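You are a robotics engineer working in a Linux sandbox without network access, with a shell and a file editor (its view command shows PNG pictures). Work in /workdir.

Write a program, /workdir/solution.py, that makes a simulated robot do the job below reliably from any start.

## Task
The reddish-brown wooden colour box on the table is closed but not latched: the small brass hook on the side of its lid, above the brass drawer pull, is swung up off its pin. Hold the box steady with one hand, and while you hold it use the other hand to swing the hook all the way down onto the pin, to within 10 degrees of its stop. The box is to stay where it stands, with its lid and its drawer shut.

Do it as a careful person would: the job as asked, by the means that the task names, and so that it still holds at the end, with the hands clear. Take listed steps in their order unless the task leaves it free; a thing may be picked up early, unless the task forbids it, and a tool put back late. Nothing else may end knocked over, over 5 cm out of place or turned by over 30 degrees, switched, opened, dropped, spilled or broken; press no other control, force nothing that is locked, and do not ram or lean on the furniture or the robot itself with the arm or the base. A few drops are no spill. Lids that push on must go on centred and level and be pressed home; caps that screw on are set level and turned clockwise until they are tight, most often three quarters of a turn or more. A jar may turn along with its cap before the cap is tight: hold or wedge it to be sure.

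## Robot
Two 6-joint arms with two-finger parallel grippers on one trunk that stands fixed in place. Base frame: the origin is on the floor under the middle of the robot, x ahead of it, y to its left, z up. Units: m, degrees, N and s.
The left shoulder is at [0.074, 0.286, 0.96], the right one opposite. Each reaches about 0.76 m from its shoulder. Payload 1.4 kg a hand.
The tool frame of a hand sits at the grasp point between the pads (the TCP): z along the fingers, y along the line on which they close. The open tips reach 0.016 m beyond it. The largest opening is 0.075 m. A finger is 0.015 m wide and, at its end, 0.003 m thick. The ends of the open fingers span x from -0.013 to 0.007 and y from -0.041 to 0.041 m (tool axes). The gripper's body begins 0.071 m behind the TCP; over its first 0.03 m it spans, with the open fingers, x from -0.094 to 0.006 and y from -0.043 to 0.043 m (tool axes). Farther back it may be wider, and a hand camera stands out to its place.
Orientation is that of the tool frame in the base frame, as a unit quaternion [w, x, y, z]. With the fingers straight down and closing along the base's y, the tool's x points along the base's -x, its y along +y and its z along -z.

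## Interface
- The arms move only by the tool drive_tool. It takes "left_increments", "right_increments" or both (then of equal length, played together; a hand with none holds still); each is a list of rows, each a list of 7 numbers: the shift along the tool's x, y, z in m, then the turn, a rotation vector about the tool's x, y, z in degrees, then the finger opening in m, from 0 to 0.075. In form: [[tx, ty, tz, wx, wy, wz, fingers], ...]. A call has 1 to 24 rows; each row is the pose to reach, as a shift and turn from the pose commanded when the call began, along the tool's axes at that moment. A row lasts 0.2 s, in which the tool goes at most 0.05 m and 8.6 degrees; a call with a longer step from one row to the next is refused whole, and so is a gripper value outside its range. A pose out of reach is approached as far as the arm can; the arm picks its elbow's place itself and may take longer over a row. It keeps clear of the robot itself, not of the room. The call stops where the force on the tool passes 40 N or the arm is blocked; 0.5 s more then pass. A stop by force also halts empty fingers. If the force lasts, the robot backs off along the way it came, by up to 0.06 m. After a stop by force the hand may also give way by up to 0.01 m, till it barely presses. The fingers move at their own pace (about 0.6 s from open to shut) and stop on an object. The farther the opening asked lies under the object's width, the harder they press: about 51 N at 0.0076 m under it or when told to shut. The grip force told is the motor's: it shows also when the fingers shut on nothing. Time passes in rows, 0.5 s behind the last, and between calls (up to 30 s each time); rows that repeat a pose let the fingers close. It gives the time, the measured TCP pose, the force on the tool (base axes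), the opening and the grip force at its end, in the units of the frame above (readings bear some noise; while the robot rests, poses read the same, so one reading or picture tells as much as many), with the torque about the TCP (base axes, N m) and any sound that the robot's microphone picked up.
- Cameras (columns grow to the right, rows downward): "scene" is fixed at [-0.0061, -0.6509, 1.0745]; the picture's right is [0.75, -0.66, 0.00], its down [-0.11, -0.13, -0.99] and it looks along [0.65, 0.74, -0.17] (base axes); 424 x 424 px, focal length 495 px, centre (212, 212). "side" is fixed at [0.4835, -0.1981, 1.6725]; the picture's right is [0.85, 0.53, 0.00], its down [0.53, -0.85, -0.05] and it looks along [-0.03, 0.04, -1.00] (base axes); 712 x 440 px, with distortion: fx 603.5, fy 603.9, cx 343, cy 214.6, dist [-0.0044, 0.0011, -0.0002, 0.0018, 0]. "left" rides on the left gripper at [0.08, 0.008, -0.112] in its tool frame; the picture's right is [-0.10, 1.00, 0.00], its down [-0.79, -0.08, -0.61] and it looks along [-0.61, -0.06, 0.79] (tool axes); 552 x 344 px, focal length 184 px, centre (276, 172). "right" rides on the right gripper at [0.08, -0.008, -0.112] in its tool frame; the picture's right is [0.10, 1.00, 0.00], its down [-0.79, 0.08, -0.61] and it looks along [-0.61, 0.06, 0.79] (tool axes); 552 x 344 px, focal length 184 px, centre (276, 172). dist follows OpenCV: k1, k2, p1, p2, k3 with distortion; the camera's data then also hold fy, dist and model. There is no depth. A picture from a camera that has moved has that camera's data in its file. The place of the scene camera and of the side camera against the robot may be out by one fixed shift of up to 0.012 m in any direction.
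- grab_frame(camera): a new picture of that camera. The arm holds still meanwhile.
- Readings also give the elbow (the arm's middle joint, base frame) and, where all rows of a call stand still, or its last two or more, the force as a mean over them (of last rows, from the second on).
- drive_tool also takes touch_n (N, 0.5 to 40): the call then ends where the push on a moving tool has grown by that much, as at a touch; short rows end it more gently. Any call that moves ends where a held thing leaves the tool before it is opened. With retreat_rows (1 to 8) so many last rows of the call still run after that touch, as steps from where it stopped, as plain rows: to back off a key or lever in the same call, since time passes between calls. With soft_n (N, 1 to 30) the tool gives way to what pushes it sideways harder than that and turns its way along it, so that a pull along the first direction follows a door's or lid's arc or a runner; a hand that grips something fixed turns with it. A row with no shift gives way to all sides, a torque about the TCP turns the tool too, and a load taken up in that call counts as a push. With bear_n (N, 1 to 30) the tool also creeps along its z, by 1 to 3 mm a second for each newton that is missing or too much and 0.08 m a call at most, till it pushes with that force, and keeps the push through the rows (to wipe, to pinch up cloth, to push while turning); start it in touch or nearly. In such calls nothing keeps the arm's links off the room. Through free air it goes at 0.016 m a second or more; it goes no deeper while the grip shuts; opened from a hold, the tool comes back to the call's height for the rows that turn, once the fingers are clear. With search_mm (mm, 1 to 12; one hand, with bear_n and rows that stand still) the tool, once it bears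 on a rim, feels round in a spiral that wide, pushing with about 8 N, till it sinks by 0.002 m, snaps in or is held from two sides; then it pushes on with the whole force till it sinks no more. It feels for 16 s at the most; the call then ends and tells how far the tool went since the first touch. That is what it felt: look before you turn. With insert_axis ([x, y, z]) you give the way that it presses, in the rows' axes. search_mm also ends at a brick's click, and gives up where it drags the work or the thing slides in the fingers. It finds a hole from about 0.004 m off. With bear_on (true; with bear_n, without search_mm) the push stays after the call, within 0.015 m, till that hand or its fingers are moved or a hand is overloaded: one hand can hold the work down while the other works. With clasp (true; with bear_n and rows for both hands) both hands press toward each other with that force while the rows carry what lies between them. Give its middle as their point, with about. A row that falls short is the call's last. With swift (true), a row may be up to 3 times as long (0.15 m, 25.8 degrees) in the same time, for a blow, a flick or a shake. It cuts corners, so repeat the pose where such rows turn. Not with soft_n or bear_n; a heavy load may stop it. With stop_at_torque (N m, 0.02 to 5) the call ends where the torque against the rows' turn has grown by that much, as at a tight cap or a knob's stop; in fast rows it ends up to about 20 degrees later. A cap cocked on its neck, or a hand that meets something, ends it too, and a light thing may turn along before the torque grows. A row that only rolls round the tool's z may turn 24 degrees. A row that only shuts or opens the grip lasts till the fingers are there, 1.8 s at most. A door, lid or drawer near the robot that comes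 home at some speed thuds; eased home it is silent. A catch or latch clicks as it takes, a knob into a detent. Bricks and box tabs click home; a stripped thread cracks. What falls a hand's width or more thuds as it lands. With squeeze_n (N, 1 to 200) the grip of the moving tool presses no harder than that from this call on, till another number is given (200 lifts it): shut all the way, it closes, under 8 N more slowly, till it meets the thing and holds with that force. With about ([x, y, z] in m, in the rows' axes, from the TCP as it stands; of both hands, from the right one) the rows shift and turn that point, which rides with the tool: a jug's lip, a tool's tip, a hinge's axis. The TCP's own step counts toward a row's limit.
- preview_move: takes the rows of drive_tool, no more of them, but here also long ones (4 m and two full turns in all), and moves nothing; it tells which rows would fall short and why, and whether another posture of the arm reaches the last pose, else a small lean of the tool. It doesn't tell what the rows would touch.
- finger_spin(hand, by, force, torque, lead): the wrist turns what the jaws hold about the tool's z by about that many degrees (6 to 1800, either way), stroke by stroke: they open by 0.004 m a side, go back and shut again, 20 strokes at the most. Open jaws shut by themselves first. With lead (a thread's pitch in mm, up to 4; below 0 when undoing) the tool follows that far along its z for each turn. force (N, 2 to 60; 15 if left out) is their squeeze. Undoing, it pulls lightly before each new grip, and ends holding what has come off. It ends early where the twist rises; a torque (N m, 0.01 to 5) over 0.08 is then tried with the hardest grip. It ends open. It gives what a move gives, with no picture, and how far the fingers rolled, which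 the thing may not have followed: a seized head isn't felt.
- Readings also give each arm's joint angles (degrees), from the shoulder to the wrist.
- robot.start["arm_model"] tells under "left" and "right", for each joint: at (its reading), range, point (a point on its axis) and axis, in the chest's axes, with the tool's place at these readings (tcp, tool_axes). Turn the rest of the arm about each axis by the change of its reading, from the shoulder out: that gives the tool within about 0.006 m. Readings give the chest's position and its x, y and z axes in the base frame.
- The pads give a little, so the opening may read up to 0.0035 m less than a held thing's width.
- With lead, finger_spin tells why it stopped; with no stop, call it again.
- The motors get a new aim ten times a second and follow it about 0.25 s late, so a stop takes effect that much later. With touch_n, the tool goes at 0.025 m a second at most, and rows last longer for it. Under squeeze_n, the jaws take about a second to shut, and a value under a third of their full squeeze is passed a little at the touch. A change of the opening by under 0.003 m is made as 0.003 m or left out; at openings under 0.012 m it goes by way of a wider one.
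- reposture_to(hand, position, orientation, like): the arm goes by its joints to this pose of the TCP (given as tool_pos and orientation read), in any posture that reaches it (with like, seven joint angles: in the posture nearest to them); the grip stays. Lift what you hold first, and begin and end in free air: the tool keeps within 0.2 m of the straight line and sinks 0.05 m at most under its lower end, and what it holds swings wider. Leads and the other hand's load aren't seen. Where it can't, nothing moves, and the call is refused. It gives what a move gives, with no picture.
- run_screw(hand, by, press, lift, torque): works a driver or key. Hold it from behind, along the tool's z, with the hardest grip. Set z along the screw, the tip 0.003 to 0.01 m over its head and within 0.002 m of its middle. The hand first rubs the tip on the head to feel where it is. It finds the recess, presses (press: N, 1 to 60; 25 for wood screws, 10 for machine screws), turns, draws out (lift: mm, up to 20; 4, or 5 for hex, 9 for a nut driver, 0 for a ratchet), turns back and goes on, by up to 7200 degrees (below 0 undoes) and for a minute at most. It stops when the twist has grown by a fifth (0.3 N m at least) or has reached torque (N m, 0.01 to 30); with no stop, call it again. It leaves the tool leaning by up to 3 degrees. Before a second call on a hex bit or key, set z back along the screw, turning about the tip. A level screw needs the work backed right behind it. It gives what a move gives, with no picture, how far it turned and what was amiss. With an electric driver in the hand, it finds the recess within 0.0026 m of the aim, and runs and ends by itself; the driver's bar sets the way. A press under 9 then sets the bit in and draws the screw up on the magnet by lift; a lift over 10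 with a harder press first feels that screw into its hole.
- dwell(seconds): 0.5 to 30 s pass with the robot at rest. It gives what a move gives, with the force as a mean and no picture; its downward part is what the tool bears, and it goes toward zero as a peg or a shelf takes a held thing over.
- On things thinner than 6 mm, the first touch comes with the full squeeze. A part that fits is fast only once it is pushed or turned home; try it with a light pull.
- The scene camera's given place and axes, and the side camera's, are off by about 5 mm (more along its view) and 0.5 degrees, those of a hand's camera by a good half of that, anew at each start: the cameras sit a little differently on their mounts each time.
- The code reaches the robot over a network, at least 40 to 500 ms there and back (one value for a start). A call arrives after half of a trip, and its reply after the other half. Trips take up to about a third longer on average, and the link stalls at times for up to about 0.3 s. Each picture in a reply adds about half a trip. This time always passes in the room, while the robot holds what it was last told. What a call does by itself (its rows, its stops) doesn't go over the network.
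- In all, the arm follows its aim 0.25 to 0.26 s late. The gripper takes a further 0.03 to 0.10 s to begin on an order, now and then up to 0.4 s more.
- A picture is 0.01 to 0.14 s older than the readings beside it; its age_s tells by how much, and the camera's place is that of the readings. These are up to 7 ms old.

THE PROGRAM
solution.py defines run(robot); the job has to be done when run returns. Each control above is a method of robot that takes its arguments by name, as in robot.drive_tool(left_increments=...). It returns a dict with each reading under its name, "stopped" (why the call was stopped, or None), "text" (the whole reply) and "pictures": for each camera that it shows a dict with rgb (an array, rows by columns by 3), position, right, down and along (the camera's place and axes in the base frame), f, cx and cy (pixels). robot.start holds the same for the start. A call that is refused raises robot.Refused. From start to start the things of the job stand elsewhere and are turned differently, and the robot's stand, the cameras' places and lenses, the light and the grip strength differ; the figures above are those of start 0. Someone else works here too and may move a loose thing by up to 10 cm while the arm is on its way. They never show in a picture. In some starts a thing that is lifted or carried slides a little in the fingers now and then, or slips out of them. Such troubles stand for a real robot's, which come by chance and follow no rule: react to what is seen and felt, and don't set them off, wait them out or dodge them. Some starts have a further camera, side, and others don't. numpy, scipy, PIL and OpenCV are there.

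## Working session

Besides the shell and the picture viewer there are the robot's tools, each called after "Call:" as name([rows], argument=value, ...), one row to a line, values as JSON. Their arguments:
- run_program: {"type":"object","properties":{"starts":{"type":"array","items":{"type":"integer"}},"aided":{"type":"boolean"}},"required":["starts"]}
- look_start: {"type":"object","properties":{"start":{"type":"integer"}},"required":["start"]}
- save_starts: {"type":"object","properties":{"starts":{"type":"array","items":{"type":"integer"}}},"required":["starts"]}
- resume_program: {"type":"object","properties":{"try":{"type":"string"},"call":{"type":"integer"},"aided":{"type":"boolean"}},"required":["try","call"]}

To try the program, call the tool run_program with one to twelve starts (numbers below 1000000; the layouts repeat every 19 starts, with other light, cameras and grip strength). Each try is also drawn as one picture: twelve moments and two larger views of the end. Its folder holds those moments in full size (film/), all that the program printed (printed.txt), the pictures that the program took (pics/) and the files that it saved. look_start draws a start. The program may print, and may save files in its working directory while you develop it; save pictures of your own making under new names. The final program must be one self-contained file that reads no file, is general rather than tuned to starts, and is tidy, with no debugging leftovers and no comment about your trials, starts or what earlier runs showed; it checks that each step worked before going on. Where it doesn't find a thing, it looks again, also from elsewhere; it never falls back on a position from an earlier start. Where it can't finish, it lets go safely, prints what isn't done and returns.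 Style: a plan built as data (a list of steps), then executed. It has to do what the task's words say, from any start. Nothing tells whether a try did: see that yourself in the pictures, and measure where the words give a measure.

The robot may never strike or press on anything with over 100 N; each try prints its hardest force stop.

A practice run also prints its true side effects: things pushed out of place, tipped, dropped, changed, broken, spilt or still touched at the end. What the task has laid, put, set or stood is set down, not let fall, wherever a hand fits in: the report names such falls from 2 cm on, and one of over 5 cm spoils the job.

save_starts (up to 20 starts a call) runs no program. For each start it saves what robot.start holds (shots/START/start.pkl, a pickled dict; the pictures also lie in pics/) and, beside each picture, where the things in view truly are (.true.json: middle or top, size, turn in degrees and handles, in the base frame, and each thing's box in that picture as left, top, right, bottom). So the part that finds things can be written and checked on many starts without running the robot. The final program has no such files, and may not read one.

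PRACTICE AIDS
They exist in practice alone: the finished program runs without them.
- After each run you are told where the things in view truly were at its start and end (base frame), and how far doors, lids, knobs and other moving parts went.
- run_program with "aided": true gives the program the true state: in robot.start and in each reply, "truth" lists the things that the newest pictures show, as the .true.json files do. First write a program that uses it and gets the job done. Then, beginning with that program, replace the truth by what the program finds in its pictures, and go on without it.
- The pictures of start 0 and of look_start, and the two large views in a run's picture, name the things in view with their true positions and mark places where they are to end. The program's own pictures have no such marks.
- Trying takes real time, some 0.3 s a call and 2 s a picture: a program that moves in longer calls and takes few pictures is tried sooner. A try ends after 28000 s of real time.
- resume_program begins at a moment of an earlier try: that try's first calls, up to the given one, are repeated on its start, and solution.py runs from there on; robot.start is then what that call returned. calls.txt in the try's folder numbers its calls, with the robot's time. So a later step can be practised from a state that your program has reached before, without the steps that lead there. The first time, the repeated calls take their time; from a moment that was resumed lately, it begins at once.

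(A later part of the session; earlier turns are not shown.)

Call:
run_program(starts=[48,49,50,51,52,53,54,55,56,64,68,58], aided=true)

```text
start 48: the program ran to its end; ended at 194 s after 95 calls; force stops 0; side effects: none; picture: runs/025_start48/film.png
truly, at the start (base frame, m): mahogany colour box middle [0.61, 0.097, 0.789], turned -4.0 degrees; brass hook middle [0.601, 0.022, 0.825], turned to 80.0 degrees (shut 0.0, open 80.0); colour box lid middle [0.61, 0.099, 0.832], turned to -0.0 degrees (shut 0.0, open 100.0); brass drawer pull middle [0.605, 0.018, 0.779], turned to 0.1 degrees (shut 0.0, open 85.0); colour box drawer middle [0.609, 0.081, 0.771], slid to 0.0 (shut 0.0, open 0.11)
truly, at the end (base frame, m): mahogany colour box middle [0.609, 0.097, 0.789], turned -4.0 degrees; brass hook middle [0.613, 0.021, 0.812], turned to -0.0 degrees (shut 0.0, open 80.0); colour box lid middle [0.609, 0.099, 0.832], turned to -0.0 degrees (shut 0.0, open 100.0); brass drawer pull middle [0.604, 0.018, 0.779], turned to 1.3 degrees (shut 0.0, open 85.0); colour box drawer middle [0.608, 0.081, 0.771], slid to 0.0 (shut 0.0, open 0.11)
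truly, parts that move: brass hook turns from 0 (shut) to 80 (open) degrees: 80 at the start, -0 to 80 on the way, -0 at the end; colour box lid turns from 0 (shut) to 100 (open) degrees: -0 at the start, -0 to -0 on the way, -0 at the end; brass drawer pull turns from 0 (shut) to 85 (open) degrees: 0.1 at the start, 0.1 to 1.3 on the way, 1.3 at the end; colour box drawer slides from 0 (shut) to 110 (open) mm: 0 at the start, 0 to 0 on the way, 0 at the end; pen drawer slides from 0 (shut) to 320 (open) mm: 0 at the start, 0 to 0 on the way, 0 at the end; right ribbon tab turns from 0 (shut) to 50 (open) degrees: -1 at the start, -1 to -1 on the way, -1 at the end
Done: the hook is seen 1 degrees from its stop.

start 49: the program ran to its end; ended at 545 s after 228 calls; force stops 0; side effects: none; picture: runs/025_start49/film.png
truly, at the start (base frame, m): mahogany colour box middle [0.54, -0.087, 0.789], turned 80.0 degrees; brass hook middle [0.613, -0.104, 0.825], turned to 80.0 degrees (shut 0.0, open 80.0); colour box lid middle [0.538, -0.086, 0.832], turned to -0.0 degrees (shut 0.0, open 100.0); colour box drawer middle [0.556, -0.089, 0.771], slid to 0.0 (shut 0.0, open 0.11); brass drawer pull middle [0.618, -0.101, 0.779], turned to 0.1 degrees (shut 0.0, open 85.0)
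truly, at the end (base frame, m): mahogany colour box middle [0.54, -0.087, 0.789], turned 80.0 degrees; brass hook middle [0.613, -0.104, 0.825], turned to 80.0 degrees (shut 0.0, open 80.0); colour box lid middle [0.538, -0.086, 0.832], turned to -0.0 degrees (shut 0.0, open 100.0); colour box drawer middle [0.556, -0.089, 0.771], slid to 0.0 (shut 0.0, open 0.11); brass drawer pull middle [0.618, -0.101, 0.779], turned to 0.1 degrees (shut 0.0, open 85.0)
truly, parts that move: brass hook turns from 0 (shut) to 80 (open) degrees: 80 at the start, 80 to 80 on the way, 80 at the end; colour box lid turns from 0 (shut) to 100 (open) degrees: -0 at the start, -0 to -0 on the way, -0 at the end; colour box drawer slides from 0 (shut) to 110 (open) mm: 0 at the start, 0 to 0 on the way, 0 at the end; brass drawer pull turns from 0 (shut) to 85 (open) degrees: 0.1 at the start, 0.1 to 0.1 on the way, 0.1 at the end; supply drawer slides from 0 (shut) to 320 (open) mm: 0 at the start, 0 to 0 on the way, 0 at the end
find its front: the front of the box could not be told from its back
find its front: the front of the box could not be told from its back
find its front: the front of the box could not be told from its back
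find its front: the front of the box could not be told from its back
find its front: the front of the box could not be told from its back
find its front: the front of the box could not be told from its back
find its front: the front of the box could not be told from its back
Not done: find its front, choose poses, hold the box, find the hook, swing the hook down, check the hook, let go, check the box

start 50: the program ran to its end; ended at 217 s after 95 calls; force stops 0; side effects: none; picture: runs/025_start50/film.png
truly, at the start (base frame, m): mahogany colour box middle [0.624, -0.024, 0.789], turned 9.0 degrees; brass hook middle [0.632, -0.099, 0.825], turned to 80.0 degrees (shut 0.0, open 80.0); colour box lid middle [0.624, -0.022, 0.832], turned to -0.0 degrees (shut 0.0, open 100.0); brass drawer pull middle [0.637, -0.103, 0.779], turned to 0.1 degrees (shut 0.0, open 85.0); colour box drawer middle [0.627, -0.04, 0.771], slid to 0.0 (shut 0.0, open 0.11)
truly, at the end (base frame, m): mahogany colour box middle [0.624, -0.024, 0.789], turned 9.0 degrees; brass hook middle [0.644, -0.097, 0.812], turned to -0.0 degrees (shut 0.0, open 80.0); colour box lid middle [0.624, -0.022, 0.832], turned to -0.0 degrees (shut 0.0, open 100.0); brass drawer pull middle [0.637, -0.102, 0.779], turned to 1.4 degrees (shut 0.0, open 85.0); colour box drawer middle [0.627, -0.04, 0.771], slid to 0.0 (shut 0.0, open 0.11)
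truly, parts that move: brass hook turns from 0 (shut) to 80 (open) degrees: 80 at the start, -0 to 80 on the way, -0 at the end; colour box lid turns from 0 (shut) to 100 (open) degrees: -0 at the start, -0 to -0 on the way, -0 at the end; brass drawer pull turns from 0 (shut) to 85 (open) degrees: 0.1 at the start, 0.1 to 1.4 on the way, 1.4 at the end; colour box drawer slides from 0 (shut) to 110 (open) mm: 0 at the start, 0 to 0 on the way, 0 at the end; left ribbon tab turns from 0 (shut) to 50 (open) degrees: -0 at the start, -0 to -0 on the way, -0 at the end; supply drawer slides from 0 (shut) to 320 (open) mm: 0 at the start, 0 to 0 on the way, 0 at the end; right ribbon tab turns from 0 (shut) to 50 (open) degrees: -1 at the start, -1 to -1 on the way, -1 at the end
Done: the hook is seen 0 degrees from its stop.

start 51: the program ran to its end; ended at 192 s after 91 calls; force stops 0; side effects: none; picture: runs/025_start51/film.png
truly, at the start (base frame, m): mahogany colour box middle [0.589, -0.067, 0.789], turned -35.0 degrees; brass hook middle [0.542, -0.126, 0.825], turned to 80.0 degrees (shut 0.0, open 80.0); brass drawer pull middle [0.543, -0.132, 0.779], turned to 0.1 degrees (shut 0.0, open 85.0); colour box lid middle [0.59, -0.065, 0.832], turned to -0.0 degrees (shut 0.0, open 100.0); colour box drawer middle [0.58, -0.08, 0.771], slid to 0.0 (shut 0.0, open 0.11)
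truly, at the end (base frame, m): mahogany colour box middle [0.588, -0.066, 0.789], turned -35.0 degrees; brass hook middle [0.552, -0.133, 0.812], turned to 0.0 degrees (shut 0.0, open 80.0); brass drawer pull middle [0.543, -0.131, 0.779], turned to 1.3 degrees (shut 0.0, open 85.0); colour box lid middle [0.589, -0.064, 0.832], turned to -0.0 degrees (shut 0.0, open 100.0); colour box drawer middle [0.579, -0.079, 0.771], slid to 0.0 (shut 0.0, open 0.11)
truly, parts that move: brass hook turns from 0 (shut) to 80 (open) degrees: 80 at the start, 0 to 80 on the way, 0 at the end; brass drawer pull turns from 0 (shut) to 85 (open) degrees: 0.1 at the start, 0.1 to 1.3 on the way, 1.3 at the end; colour box lid turns from 0 (shut) to 100 (open) degrees: -0 at the start, -0 to -0 on the way, -0 at the end; colour box drawer slides from 0 (shut) to 110 (open) mm: 0 at the start, 0 to 0 on the way, 0 at the end; supply drawer slides from 0 (shut) to 320 (open) mm: 0 at the start, 0 to 0 on the way, 0 at the end; right ribbon tab turns from 0 (shut) to 50 (open) degrees: -1 at the start, -1 to -1 on the way, -1 at the end
Done: the hook is seen 0 degrees from its stop.

start 52: the program ran to its end; ended at 188 s after 95 calls; force stops 0; side effects: none; picture: runs/025_start52/film.png
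truly, at the start (base frame, m): mahogany colour box middle [0.57, 0.065, 0.789], turned 169.0 degrees; brass hook middle [0.589, 0.138, 0.825], turned to 80.0 degrees (shut 0.0, open 80.0); colour box lid middle [0.57, 0.063, 0.832], turned to -0.0 degrees (shut 0.0, open 100.0); brass drawer pull middle [0.585, 0.143, 0.779], turned to 0.1 degrees (shut 0.0, open 85.0); colour box drawer middle [0.573, 0.081, 0.771], slid to 0.0 (shut 0.0, open 0.11)
truly, at the end (base frame, m): mahogany colour box middle [0.57, 0.065, 0.789], turned 169.0 degrees; brass hook middle [0.576, 0.14, 0.812], turned to -0.0 degrees (shut 0.0, open 80.0); colour box lid middle [0.57, 0.063, 0.832], turned to -0.0 degrees (shut 0.0, open 100.0); brass drawer pull middle [0.585, 0.143, 0.779], turned to 1.2 degrees (shut 0.0, open 85.0); colour box drawer middle [0.573, 0.081, 0.771], slid to 0.0 (shut 0.0, open 0.11)
truly, parts that move: brass hook turns from 0 (shut) to 80 (open) degrees: 80 at the start, -0 to 80 on the way, -0 at the end; colour box lid turns from 0 (shut) to 100 (open) degrees: -0 at the start, -0 to -0 on the way, -0 at the end; brass drawer pull turns from 0 (shut) to 85 (open) degrees: 0.1 at the start, 0.1 to 1.2 on the way, 1.2 at the end; colour box drawer slides from 0 (shut) to 110 (open) mm: 0 at the start, 0 to 0 on the way, 0 at the end; pen drawer slides from 0 (shut) to 320 (open) mm: 0 at the start, 0 to 0 on the way, 0 at the end; right ribbon tab turns from 0 (shut) to 50 (open) degrees: -1 at the start, -1 to -1 on the way, -1 at the end
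Done: the hook is seen 0 degrees from its stop.

start 53: the program ran to its end; ended at 188 s after 93 calls; force stops 0; side effects: none; picture: runs/025_start53/film.png
truly, at the start (base frame, m): mahogany colour box middle [0.607, -0.07, 0.789], turned -67.0 degrees; brass hook middle [0.536, -0.095, 0.825], turned to 80.0 degrees (shut 0.0, open 80.0); brass drawer pull middle [0.534, -0.101, 0.779], turned to 0.1 degrees (shut 0.0, open 85.0); colour box lid middle [0.609, -0.069, 0.832], turned to -0.0 degrees (shut 0.0, open 100.0); colour box drawer middle [0.592, -0.076, 0.771], slid to 0.0 (shut 0.0, open 0.11)
truly, at the end (base frame, m): mahogany colour box middle [0.607, -0.07, 0.789], turned -67.0 degrees; brass drawer pull middle [0.534, -0.101, 0.779], turned to 1.2 degrees (shut 0.0, open 85.0); colour box lid middle [0.609, -0.069, 0.832], turned to -0.0 degrees (shut 0.0, open 100.0); colour box drawer middle [0.592, -0.076, 0.771], slid to 0.0 (shut 0.0, open 0.11)
truly, parts that move: brass hook turns from 0 (shut) to 80 (open) degrees: 80 at the start, 0 to 80 on the way, 0 at the end; brass drawer pull turns from 0 (shut) to 85 (open) degrees: 0.1 at the start, 0.1 to 1.2 on the way, 1.2 at the end; colour box lid turns from 0 (shut) to 100 (open) degrees: -0 at the start, -0 to -0 on the way, -0 at the end; colour box drawer slides from 0 (shut) to 110 (open) mm: 0 at the start, 0 to 0 on the way, 0 at the end; supply drawer slides from 0 (shut) to 320 (open) mm: 0 at the start, 0 to 0 on the way, 0 at the end; right ribbon tab turns from 0 (shut) to 50 (open) degrees: -1 at the start, -1 to -1 on the way, -1 at the end; left ribbon tab turns from 0 (shut) to 50 (open) degrees: -0 at the start, -0 to -0 on the way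, -0 at the end
Done: the hook is seen 1 degrees from its stop.

start 54: the program ran to its end; ended at 187 s after 89 calls; force stops 0; side effects: none; picture: runs/025_start54/film.png
truly, at the start (base frame, m): mahogany colour box middle [0.635, 0.079, 0.789], turned -112.0 degrees; brass hook middle [0.567, 0.112, 0.825], turned to 80.0 degrees (shut 0.0, open 80.0); brass drawer pull middle [0.562, 0.109, 0.779], turned to 0.1 degrees (shut 0.0, open 85.0); colour box lid middle [0.637, 0.078, 0.832], turned to -0.0 degrees (shut 0.0, open 100.0); colour box drawer middle [0.62, 0.085, 0.771], slid to 0.0 (shut 0.0, open 0.11)
truly, at the end (base frame, m): mahogany colour box middle [0.635, 0.079, 0.789], turned -112.0 degrees; brass hook middle [0.562, 0.1, 0.812], turned to -0.0 degrees (shut 0.0, open 80.0); brass drawer pull middle [0.562, 0.109, 0.779], turned to 1.3 degrees (shut 0.0, open 85.0); colour box lid middle [0.637, 0.078, 0.832], turned to -0.0 degrees (shut 0.0, open 100.0); colour box drawer middle [0.62, 0.085, 0.771], slid to 0.0 (shut 0.0, open 0.11)
truly, parts that move: brass hook turns from 0 (shut) to 80 (open) degrees: 80 at the start, -0 to 80 on the way, -0 at the end; brass drawer pull turns from 0 (shut) to 85 (open) degrees: 0.1 at the start, 0.1 to 1.3 on the way, 1.3 at the end; colour box lid turns from 0 (shut) to 100 (open) degrees: -0 at the start, -0 to -0 on the way, -0 at the end; colour box drawer slides from 0 (shut) to 110 (open) mm: 0 at the start, 0 to 0 on the way, 0 at the end; pen drawer slides from 0 (shut) to 320 (open) mm: 0 at the start, 0 to 0 on the way, 0 at the end; right ribbon tab turns from 0 (shut) to 50 (open) degrees: -1 at the start, -1 to -1 on the way, -1 at the end
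Done: the hook is seen 0 degrees from its stop.

start 55: the program ran to its end; ended at 165 s after 85 calls; force stops 0; side effects: none; picture: runs/025_start55/film.png
truly, at the start (base frame, m): mahogany colour box middle [0.587, -0.222, 0.789], turned -52.0 degrees; brass hook middle [0.525, -0.265, 0.825], turned to 80.0 degrees (shut 0.0, open 80.0); brass drawer pull middle [0.524, -0.271, 0.779], turned to 0.1 degrees (shut 0.0, open 85.0); colour box lid middle [0.589, -0.221, 0.832], turned to -0.0 degrees (shut 0.0, open 100.0); colour box drawer middle [0.575, -0.232, 0.771], slid to 0.0 (shut 0.0, open 0.11)
truly, at the end (base frame, m): mahogany colour box middle [0.587, -0.222, 0.789], turned -52.0 degrees; brass hook middle [0.533, -0.275, 0.812], turned to -0.0 degrees (shut 0.0, open 80.0); brass drawer pull middle [0.524, -0.271, 0.779], turned to 1.2 degrees (shut 0.0, open 85.0); colour box lid middle [0.589, -0.221, 0.832], turned to -0.0 degrees (shut 0.0, open 100.0); colour box drawer middle [0.575, -0.232, 0.771], slid to 0.0 (shut 0.0, open 0.11)
truly, parts that move: brass hook turns from 0 (shut) to 80 (open) degrees: 80 at the start, -0 to 80 on the way, -0 at the end; brass drawer pull turns from 0 (shut) to 85 (open) degrees: 0.1 at the start, 0.1 to 1.2 on the way, 1.2 at the end; colour box lid turns from 0 (shut) to 100 (open) degrees: -0 at the start, -0 to -0 on the way, -0 at the end; colour box drawer slides from 0 (shut) to 110 (open) mm: 0 at the start, 0 to 0 on the way, 0 at the end; supply drawer slides from 0 (shut) to 320 (open) mm: 0 at the start, 0 to 0 on the way, 0 at the end; right ribbon tab turns from 0 (shut) to 50 (open) degrees: -1 at the start, -1 to -1 on the way, -1 at the end
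Done: the hook is seen 0 degrees from its stop.

start 56: the program ran to its end; ended at 220 s after 103 calls; force stops 0; side effects: none; picture: runs/025_start56/film.png
truly, at the start (base frame, m): mahogany colour box middle [0.63, -0.1, 0.789], turned -113.0 degrees; brass hook middle [0.562, -0.067, 0.825], turned to 80.0 degrees (shut 0.0, open 80.0); brass drawer pull middle [0.557, -0.069, 0.779], turned to 0.1 degrees (shut 0.0, open 85.0); colour box lid middle [0.632, -0.101, 0.832], turned to -0.0 degrees (shut 0.0, open 100.0); colour box drawer middle [0.615, -0.094, 0.771], slid to 0.0 (shut 0.0, open 0.11)
truly, at the end (base frame, m): mahogany colour box middle [0.63, -0.1, 0.789], turned -113.0 degrees; brass drawer pull middle [0.557, -0.069, 0.779], turned to 1.5 degrees (shut 0.0, open 85.0); colour box lid middle [0.632, -0.101, 0.832], turned to -0.0 degrees (shut 0.0, open 100.0); colour box drawer middle [0.615, -0.094, 0.771], slid to 0.0 (shut 0.0, open 0.11)
truly, parts that move: brass hook turns from 0 (shut) to 80 (open) degrees: 80 at the start, -0 to 80 on the way, -0 at the end; brass drawer pull turns from 0 (shut) to 85 (open) degrees: 0.1 at the start, 0.1 to 1.5 on the way, 1.5 at the end; colour box lid turns from 0 (shut) to 100 (open) degrees: -0 at the start, -0 to -0 on the way, -0 at the end; colour box drawer slides from 0 (shut) to 110 (open) mm: 0 at the start, 0 to 0 on the way, 0 at the end; supply drawer slides from 0 (shut) to 320 (open) mm: 0 at the start, 0 to 0 on the way, 0 at the end; right ribbon tab turns from 0 (shut) to 50 (open) degrees: -1 at the start, -1 to -1 on the way, -1 at the end
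Done: the hook is seen 0 degrees from its stop.

start 64: the program ran to its end; ended at 406 s after 203 calls; force stops 0; side effects: none; picture: runs/025_start64/film.png
truly, at the start (base frame, m): mahogany colour box middle [0.646, -0.045, 0.789], turned 56.0 degrees; brass hook middle [0.705, -0.092, 0.825], turned to 80.0 degrees (shut 0.0, open 80.0); colour box lid middle [0.644, -0.044, 0.832], turned to -0.0 degrees (shut 0.0, open 100.0); colour box drawer middle [0.659, -0.054, 0.771], slid to 0.0 (shut 0.0, open 0.11)
truly, at the end (base frame, m): mahogany colour box middle [0.646, -0.045, 0.789], turned 56.0 degrees; brass hook middle [0.712, -0.081, 0.812], turned to 0.3 degrees (shut 0.0, open 80.0); colour box lid middle [0.644, -0.044, 0.832], turned to -0.0 degrees (shut 0.0, open 100.0); colour box drawer middle [0.659, -0.054, 0.771], slid to 0.0 (shut 0.0, open 0.11)
truly, parts that move: brass hook turns from 0 (shut) to 80 (open) degrees: 80 at the start, -0 to 80 on the way, 0.3 at the end; colour box lid turns from 0 (shut) to 100 (open) degrees: -0 at the start, -0 to -0 on the way, -0 at the end; colour box drawer slides from 0 (shut) to 110 (open) mm: 0 at the start, 0 to 0 on the way, 0 at the end; brass drawer pull turns from 0 (shut) to 85 (open) degrees: 0.1 at the start, 0.1 to 3.5 on the way, 3.5 at the end; left ribbon tab turns from 0 (shut) to 50 (open) degrees: -0 at the start, -0 to -0 on the way, -0 at the end; supply drawer slides from 0 (shut) to 320 (open) mm: 0 at the start, 0 to 0 on the way, 0 at the end; right ribbon tab turns from 0 (shut) to 50 (open) degrees: -1 at the start, -1 to -1 on the way, -1 at the end
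check the hook: the hook stands 11 degrees from its stop
check the hook: the hook stands 8 degrees from its stop
Done: the hook is seen 0 degrees from its stop.

start 68: the program ran to its end; ended at 231 s after 101 calls; force stops 0; side effects: none; picture: runs/025_start68/film.png
truly, at the start (base frame, m): mahogany colour box middle [0.54, -0.087, 0.789], turned 80.0 degrees; brass hook middle [0.613, -0.104, 0.825], turned to 80.0 degrees (shut 0.0, open 80.0); colour box lid middle [0.538, -0.086, 0.832], turned to -0.0 degrees (shut 0.0, open 100.0); colour box drawer middle [0.556, -0.089, 0.771], slid to 0.0 (shut 0.0, open 0.11)
truly, at the end (base frame, m): mahogany colour box middle [0.54, -0.086, 0.789], turned 80.0 degrees; colour box lid middle [0.538, -0.086, 0.832], turned to -0.0 degrees (shut 0.0, open 100.0); colour box drawer middle [0.556, -0.089, 0.771], slid to 0.0 (shut 0.0, open 0.11)
truly, parts that move: brass hook turns from 0 (shut) to 80 (open) degrees: 80 at the start, -0 to 80 on the way, 5.7 at the end; colour box lid turns from 0 (shut) to 100 (open) degrees: -0 at the start, -0 to -0 on the way, -0 at the end; colour box drawer slides from 0 (shut) to 110 (open) mm: 0 at the start, 0 to 0 on the way, 0 at the end; left ribbon tab turns from 0 (shut) to 50 (open) degrees: -0 at the start, -0 to -0 on the way, -0 at the end; right ribbon tab turns from 0 (shut) to 50 (open) degrees: -1 at the start, -1 to -1 on the way, -1 at the end; brass drawer pull turns from 0 (shut) to 85 (open) degrees: 0.5 at the start, 0.5 to 1.5 on the way, 1.5 at the end
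Done: the hook is seen 4 degrees from its stop.

start 58: the program ran to its end; ended at 183 s after 91 calls; force stops 0; side effects: none; picture: runs/025_start58/film.png
truly, at the start (base frame, m): mahogany colour box middle [0.713, -0.068, 0.789], turned -47.0 degrees; brass hook middle [0.655, -0.116, 0.825], turned to 80.0 degrees (shut 0.0, open 80.0); brass drawer pull middle [0.655, -0.122, 0.779], turned to 0.1 degrees (shut 0.0, open 85.0); colour box lid middle [0.715, -0.066, 0.832], turned to -0.0 degrees (shut 0.0, open 100.0); colour box drawer middle [0.702, -0.079, 0.771], slid to 0.0 (shut 0.0, open 0.11)
truly, at the end (base frame, m): mahogany colour box middle [0.714, -0.068, 0.789], turned -47.0 degrees; brass hook middle [0.664, -0.125, 0.812], turned to -0.0 degrees (shut 0.0, open 80.0); brass drawer pull middle [0.656, -0.122, 0.779], turned to 1.2 degrees (shut 0.0, open 85.0); colour box lid middle [0.715, -0.066, 0.832], turned to -0.0 degrees (shut 0.0, open 100.0); colour box drawer middle [0.702, -0.079, 0.771], slid to 0.0 (shut 0.0, open 0.11)
truly, parts that move: brass hook turns from 0 (shut) to 80 (open) degrees: 80 at the start, -0 to 80 on the way, -0 at the end; brass drawer pull turns from 0 (shut) to 85 (open) degrees: 0.1 at the start, 0.1 to 1.2 on the way, 1.2 at the end; colour box lid turns from 0 (shut) to 100 (open) degrees: -0 at the start, -0 to -0 on the way, -0 at the end; colour box drawer slides from 0 (shut) to 110 (open) mm: 0 at the start, 0 to 0 on the way, 0 at the end; supply drawer slides from 0 (shut) to 320 (open) mm: 0 at the start, 0 to 0 on the way, 0 at the end; right ribbon tab turns from 0 (shut) to 50 (open) degrees: -1 at the start, -1 to -1 on the way, -1 at the end
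Done: the hook is seen 0 degrees from its stop.
```

```bash
cd /workdir && ls && wc -l src/*.py && cat runs/025_start49/notes.txt | head -80
```

```text
__pycache__
ba0.py
contact.pkl
dbg
ex.py
feas.py
feas2.py
grid.py
kin.py
lib.py
m2.py
mk.sh
montage.py
old
pics
plot.py
runs
sc.py
shots
sm.py
solution.py
src
start0
t1.py
t10.py
t11.py
t12.py
t13.py
t14.py
t15.py
t16.py
t17.py
t18.py
t19.py
t2.py
t20.py
t21.py
t22.py
t23.py
t24.py
t25.py
t26.py
t27.py
t28.py
t29.py
t3.py
t30.py
t31.py
t32.py
t33.py
t34.py
t35.py
t36.py
t37.py
t38.py
t39.py
t4.py
t40.py
t41.py
t42.py
t43.py
t44.py
t45.py
t5.py
t6.py
t7.py
t8.py
t9.py
tr.py
truth.pkl
up.py
z.py
  204 src/a_geom.py
  187 src/b_view.py
  171 src/c_belief.py
  226 src/d_rig.py
  158 src/e_poses.py
  197 src/f_job.py
   41 src/g_plan.py
   49 src/x_base.py
   79 src/x_collect.py
   17 src/x_dith.py
   21 src/x_id.py
   13 src/x_ik.py
   19 src/x_press.py
    9 src/x_seq.py
   32 src/x_sim.py
   67 src/y_dev.py
 1490 total
[0] STEP find the box
[4]    try [55. -9. 80.] side 35/39 scene 56/66 left 0/0 right 0/13
[4]    try [ 57.  -7. 170.] side 0/46 scene 0/64 left 0/0 right 0/13
[4]    try [ 57.  -7. -10.] side 0/46 scene 0/64 left 0/0 right 0/13
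[4]    try [55. -9. 80.] side 35/39 scene 56/66 left 0/0 right 0/13
[4]    try [ 57.  -7. 110.] side 0/40 scene 0/59 left 0/0 right 0/0
[4]    try [ 55.  -5. 205.] side 0/36 scene 0/40 left 0/0 right 0/0
[4] STEP find its front
[4] travel left [ 41.  36.  65.  49. 102.  28.]
[9]   look side 14/17 scene 58/68 left 61/66 err [-5.6 -0.2 -1.5] hook 80.0 0.5s
[9] travel left [44. 17. 87. 76. 90. 44.]
[10]   pull side 0.0
[10]   pull scene -1.0
[10]   pull left 1.0
[10] travel right [24. 18. 82. 55. 96. 27.]
[15]   look side 15/15 scene 57/66 right 44/49 err [-9.3  0.1 -2.5] hook 80.0 0.5s
[15] travel right [25.  7. 92. 82. 91. 26.]
[16]   pull side 0.0
[16]   pull scene -1.0
[16]   pull right 1.0
[16] travel left [ 48.  14. 112.  10. 113.  34.]
[20]   look side 32/36 scene 59/68 left 51/60 err [ 2.8 -1.2 -1.5] hook 80.0 0.5s
[20] travel left [44. 17. 87. 76. 90. 44.]
[21]   pull side 0.0
[21]   pull scene -1.0
[21]   pull left 1.0
[21] travel right [ 34.   6. 126.   5. 117.  34.]
[25]   look side 32/32 scene 56/66 right 63/74 err [-0.8 -3.2 -2.7] hook 80.0 0.5s
[25] travel right [25.  7. 91. 83. 90. 25.]
[26]   pull side 0.0
[26]   pull scene -1.0
[26]   pull right 1.0
[26] travel left [ 42.  30.  77.  44. 112.  31.]
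[30]   look side 25/26 scene 56/67 left 66/69 err [-2.8  1.4  2.5] hook 80.0 0.6s
[30] travel left [44. 17. 86. 76. 90. 44.]
[31]   pull side 0.0
[31]   pull scene -1.0
[31]   pull left 1.0
[31] travel right [ 29.   1. 112.  35. 113.  31.]
[35]   look side 35/36 scene 56/67 right 56/58 err [-1.2  1.   0.9] hook 80.0 0.5s
[35] travel right [25.  7. 91. 83. 90. 25.]
[36]   pull side 0.0
[36]   pull scene -1.0
[36]   pull right 1.0
[36] SETBACK the front of the box could not be told from its back None
[36] STEP find its front
[36] travel left [32. 32. 68. 42. 65. 29.]
[40]   look side 26/27 scene 58/67 left 56/60 err [0.8 2.9 0.2] hook 80.0 0.4s
[40] travel left [44. 16. 87. 76. 90. 45.]
[41]   pull side 0.0
[41]   pull scene -1.0
[41]   pull left 1.0
[41] travel right [24. 18. 81. 55. 92. 25.]
[45]   look side 14/14 scene 53/65 right 47/52 err [0.4 3.6 2.1] hook 80.0 0.5s
[45] travel right [25.  6. 91. 83. 90. 25.]
[46]   pull side 0.0
[46]   pull scene -1.0
[46]   pull right 1.0
[46] travel left [ 44.  10. 117.   3. 101.  27.]
[50]   look side 35/38 scene 54/66 left 51/56 err [-0.3  0.4 -0.1] hook 80.0 0.4s
[50] travel left [44. 17. 86. 76. 90. 44.]
[51]   pull side 0.0
[51]   pull scene -1.0
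[51]   pull left 1.0
[51] travel right [ 37.  -3. 129.  18. 121.  46.]
[55]   look side 44/46 scene 57/67 right 54/62 err [-1.9 -1.8 -0.7] hook 80.0 0.5s
[55] travel right [25.  7. 91. 83. 91. 25.]
[56]   pull side 0.0
[56]   pull scene -1.0
[56]   pull right 1.0
[56] travel left [ 43.  33.  73.  42. 107.  29.]
[60]   look side 15/17 scene 59/68 left 64/68 err [-0.2  0.   0.4] hook 80.0 0.4s
[60] travel left [44. 16. 86. 76. 90. 44.]
[61]   pull side 0.0
[61]   pull scene -1.0
[61]   pull left 1.0
[61] travel right [ 28.  -0. 114.  30. 108.  30.]
[65]   look side 32/33 scene 57/67 right 55/60 err [ 0.3 -0.   2. ] hook 80.0 0.5s
[65] travel right [24.  7. 91. 83. 90. 25.]
[66]   pull side 0.0
```

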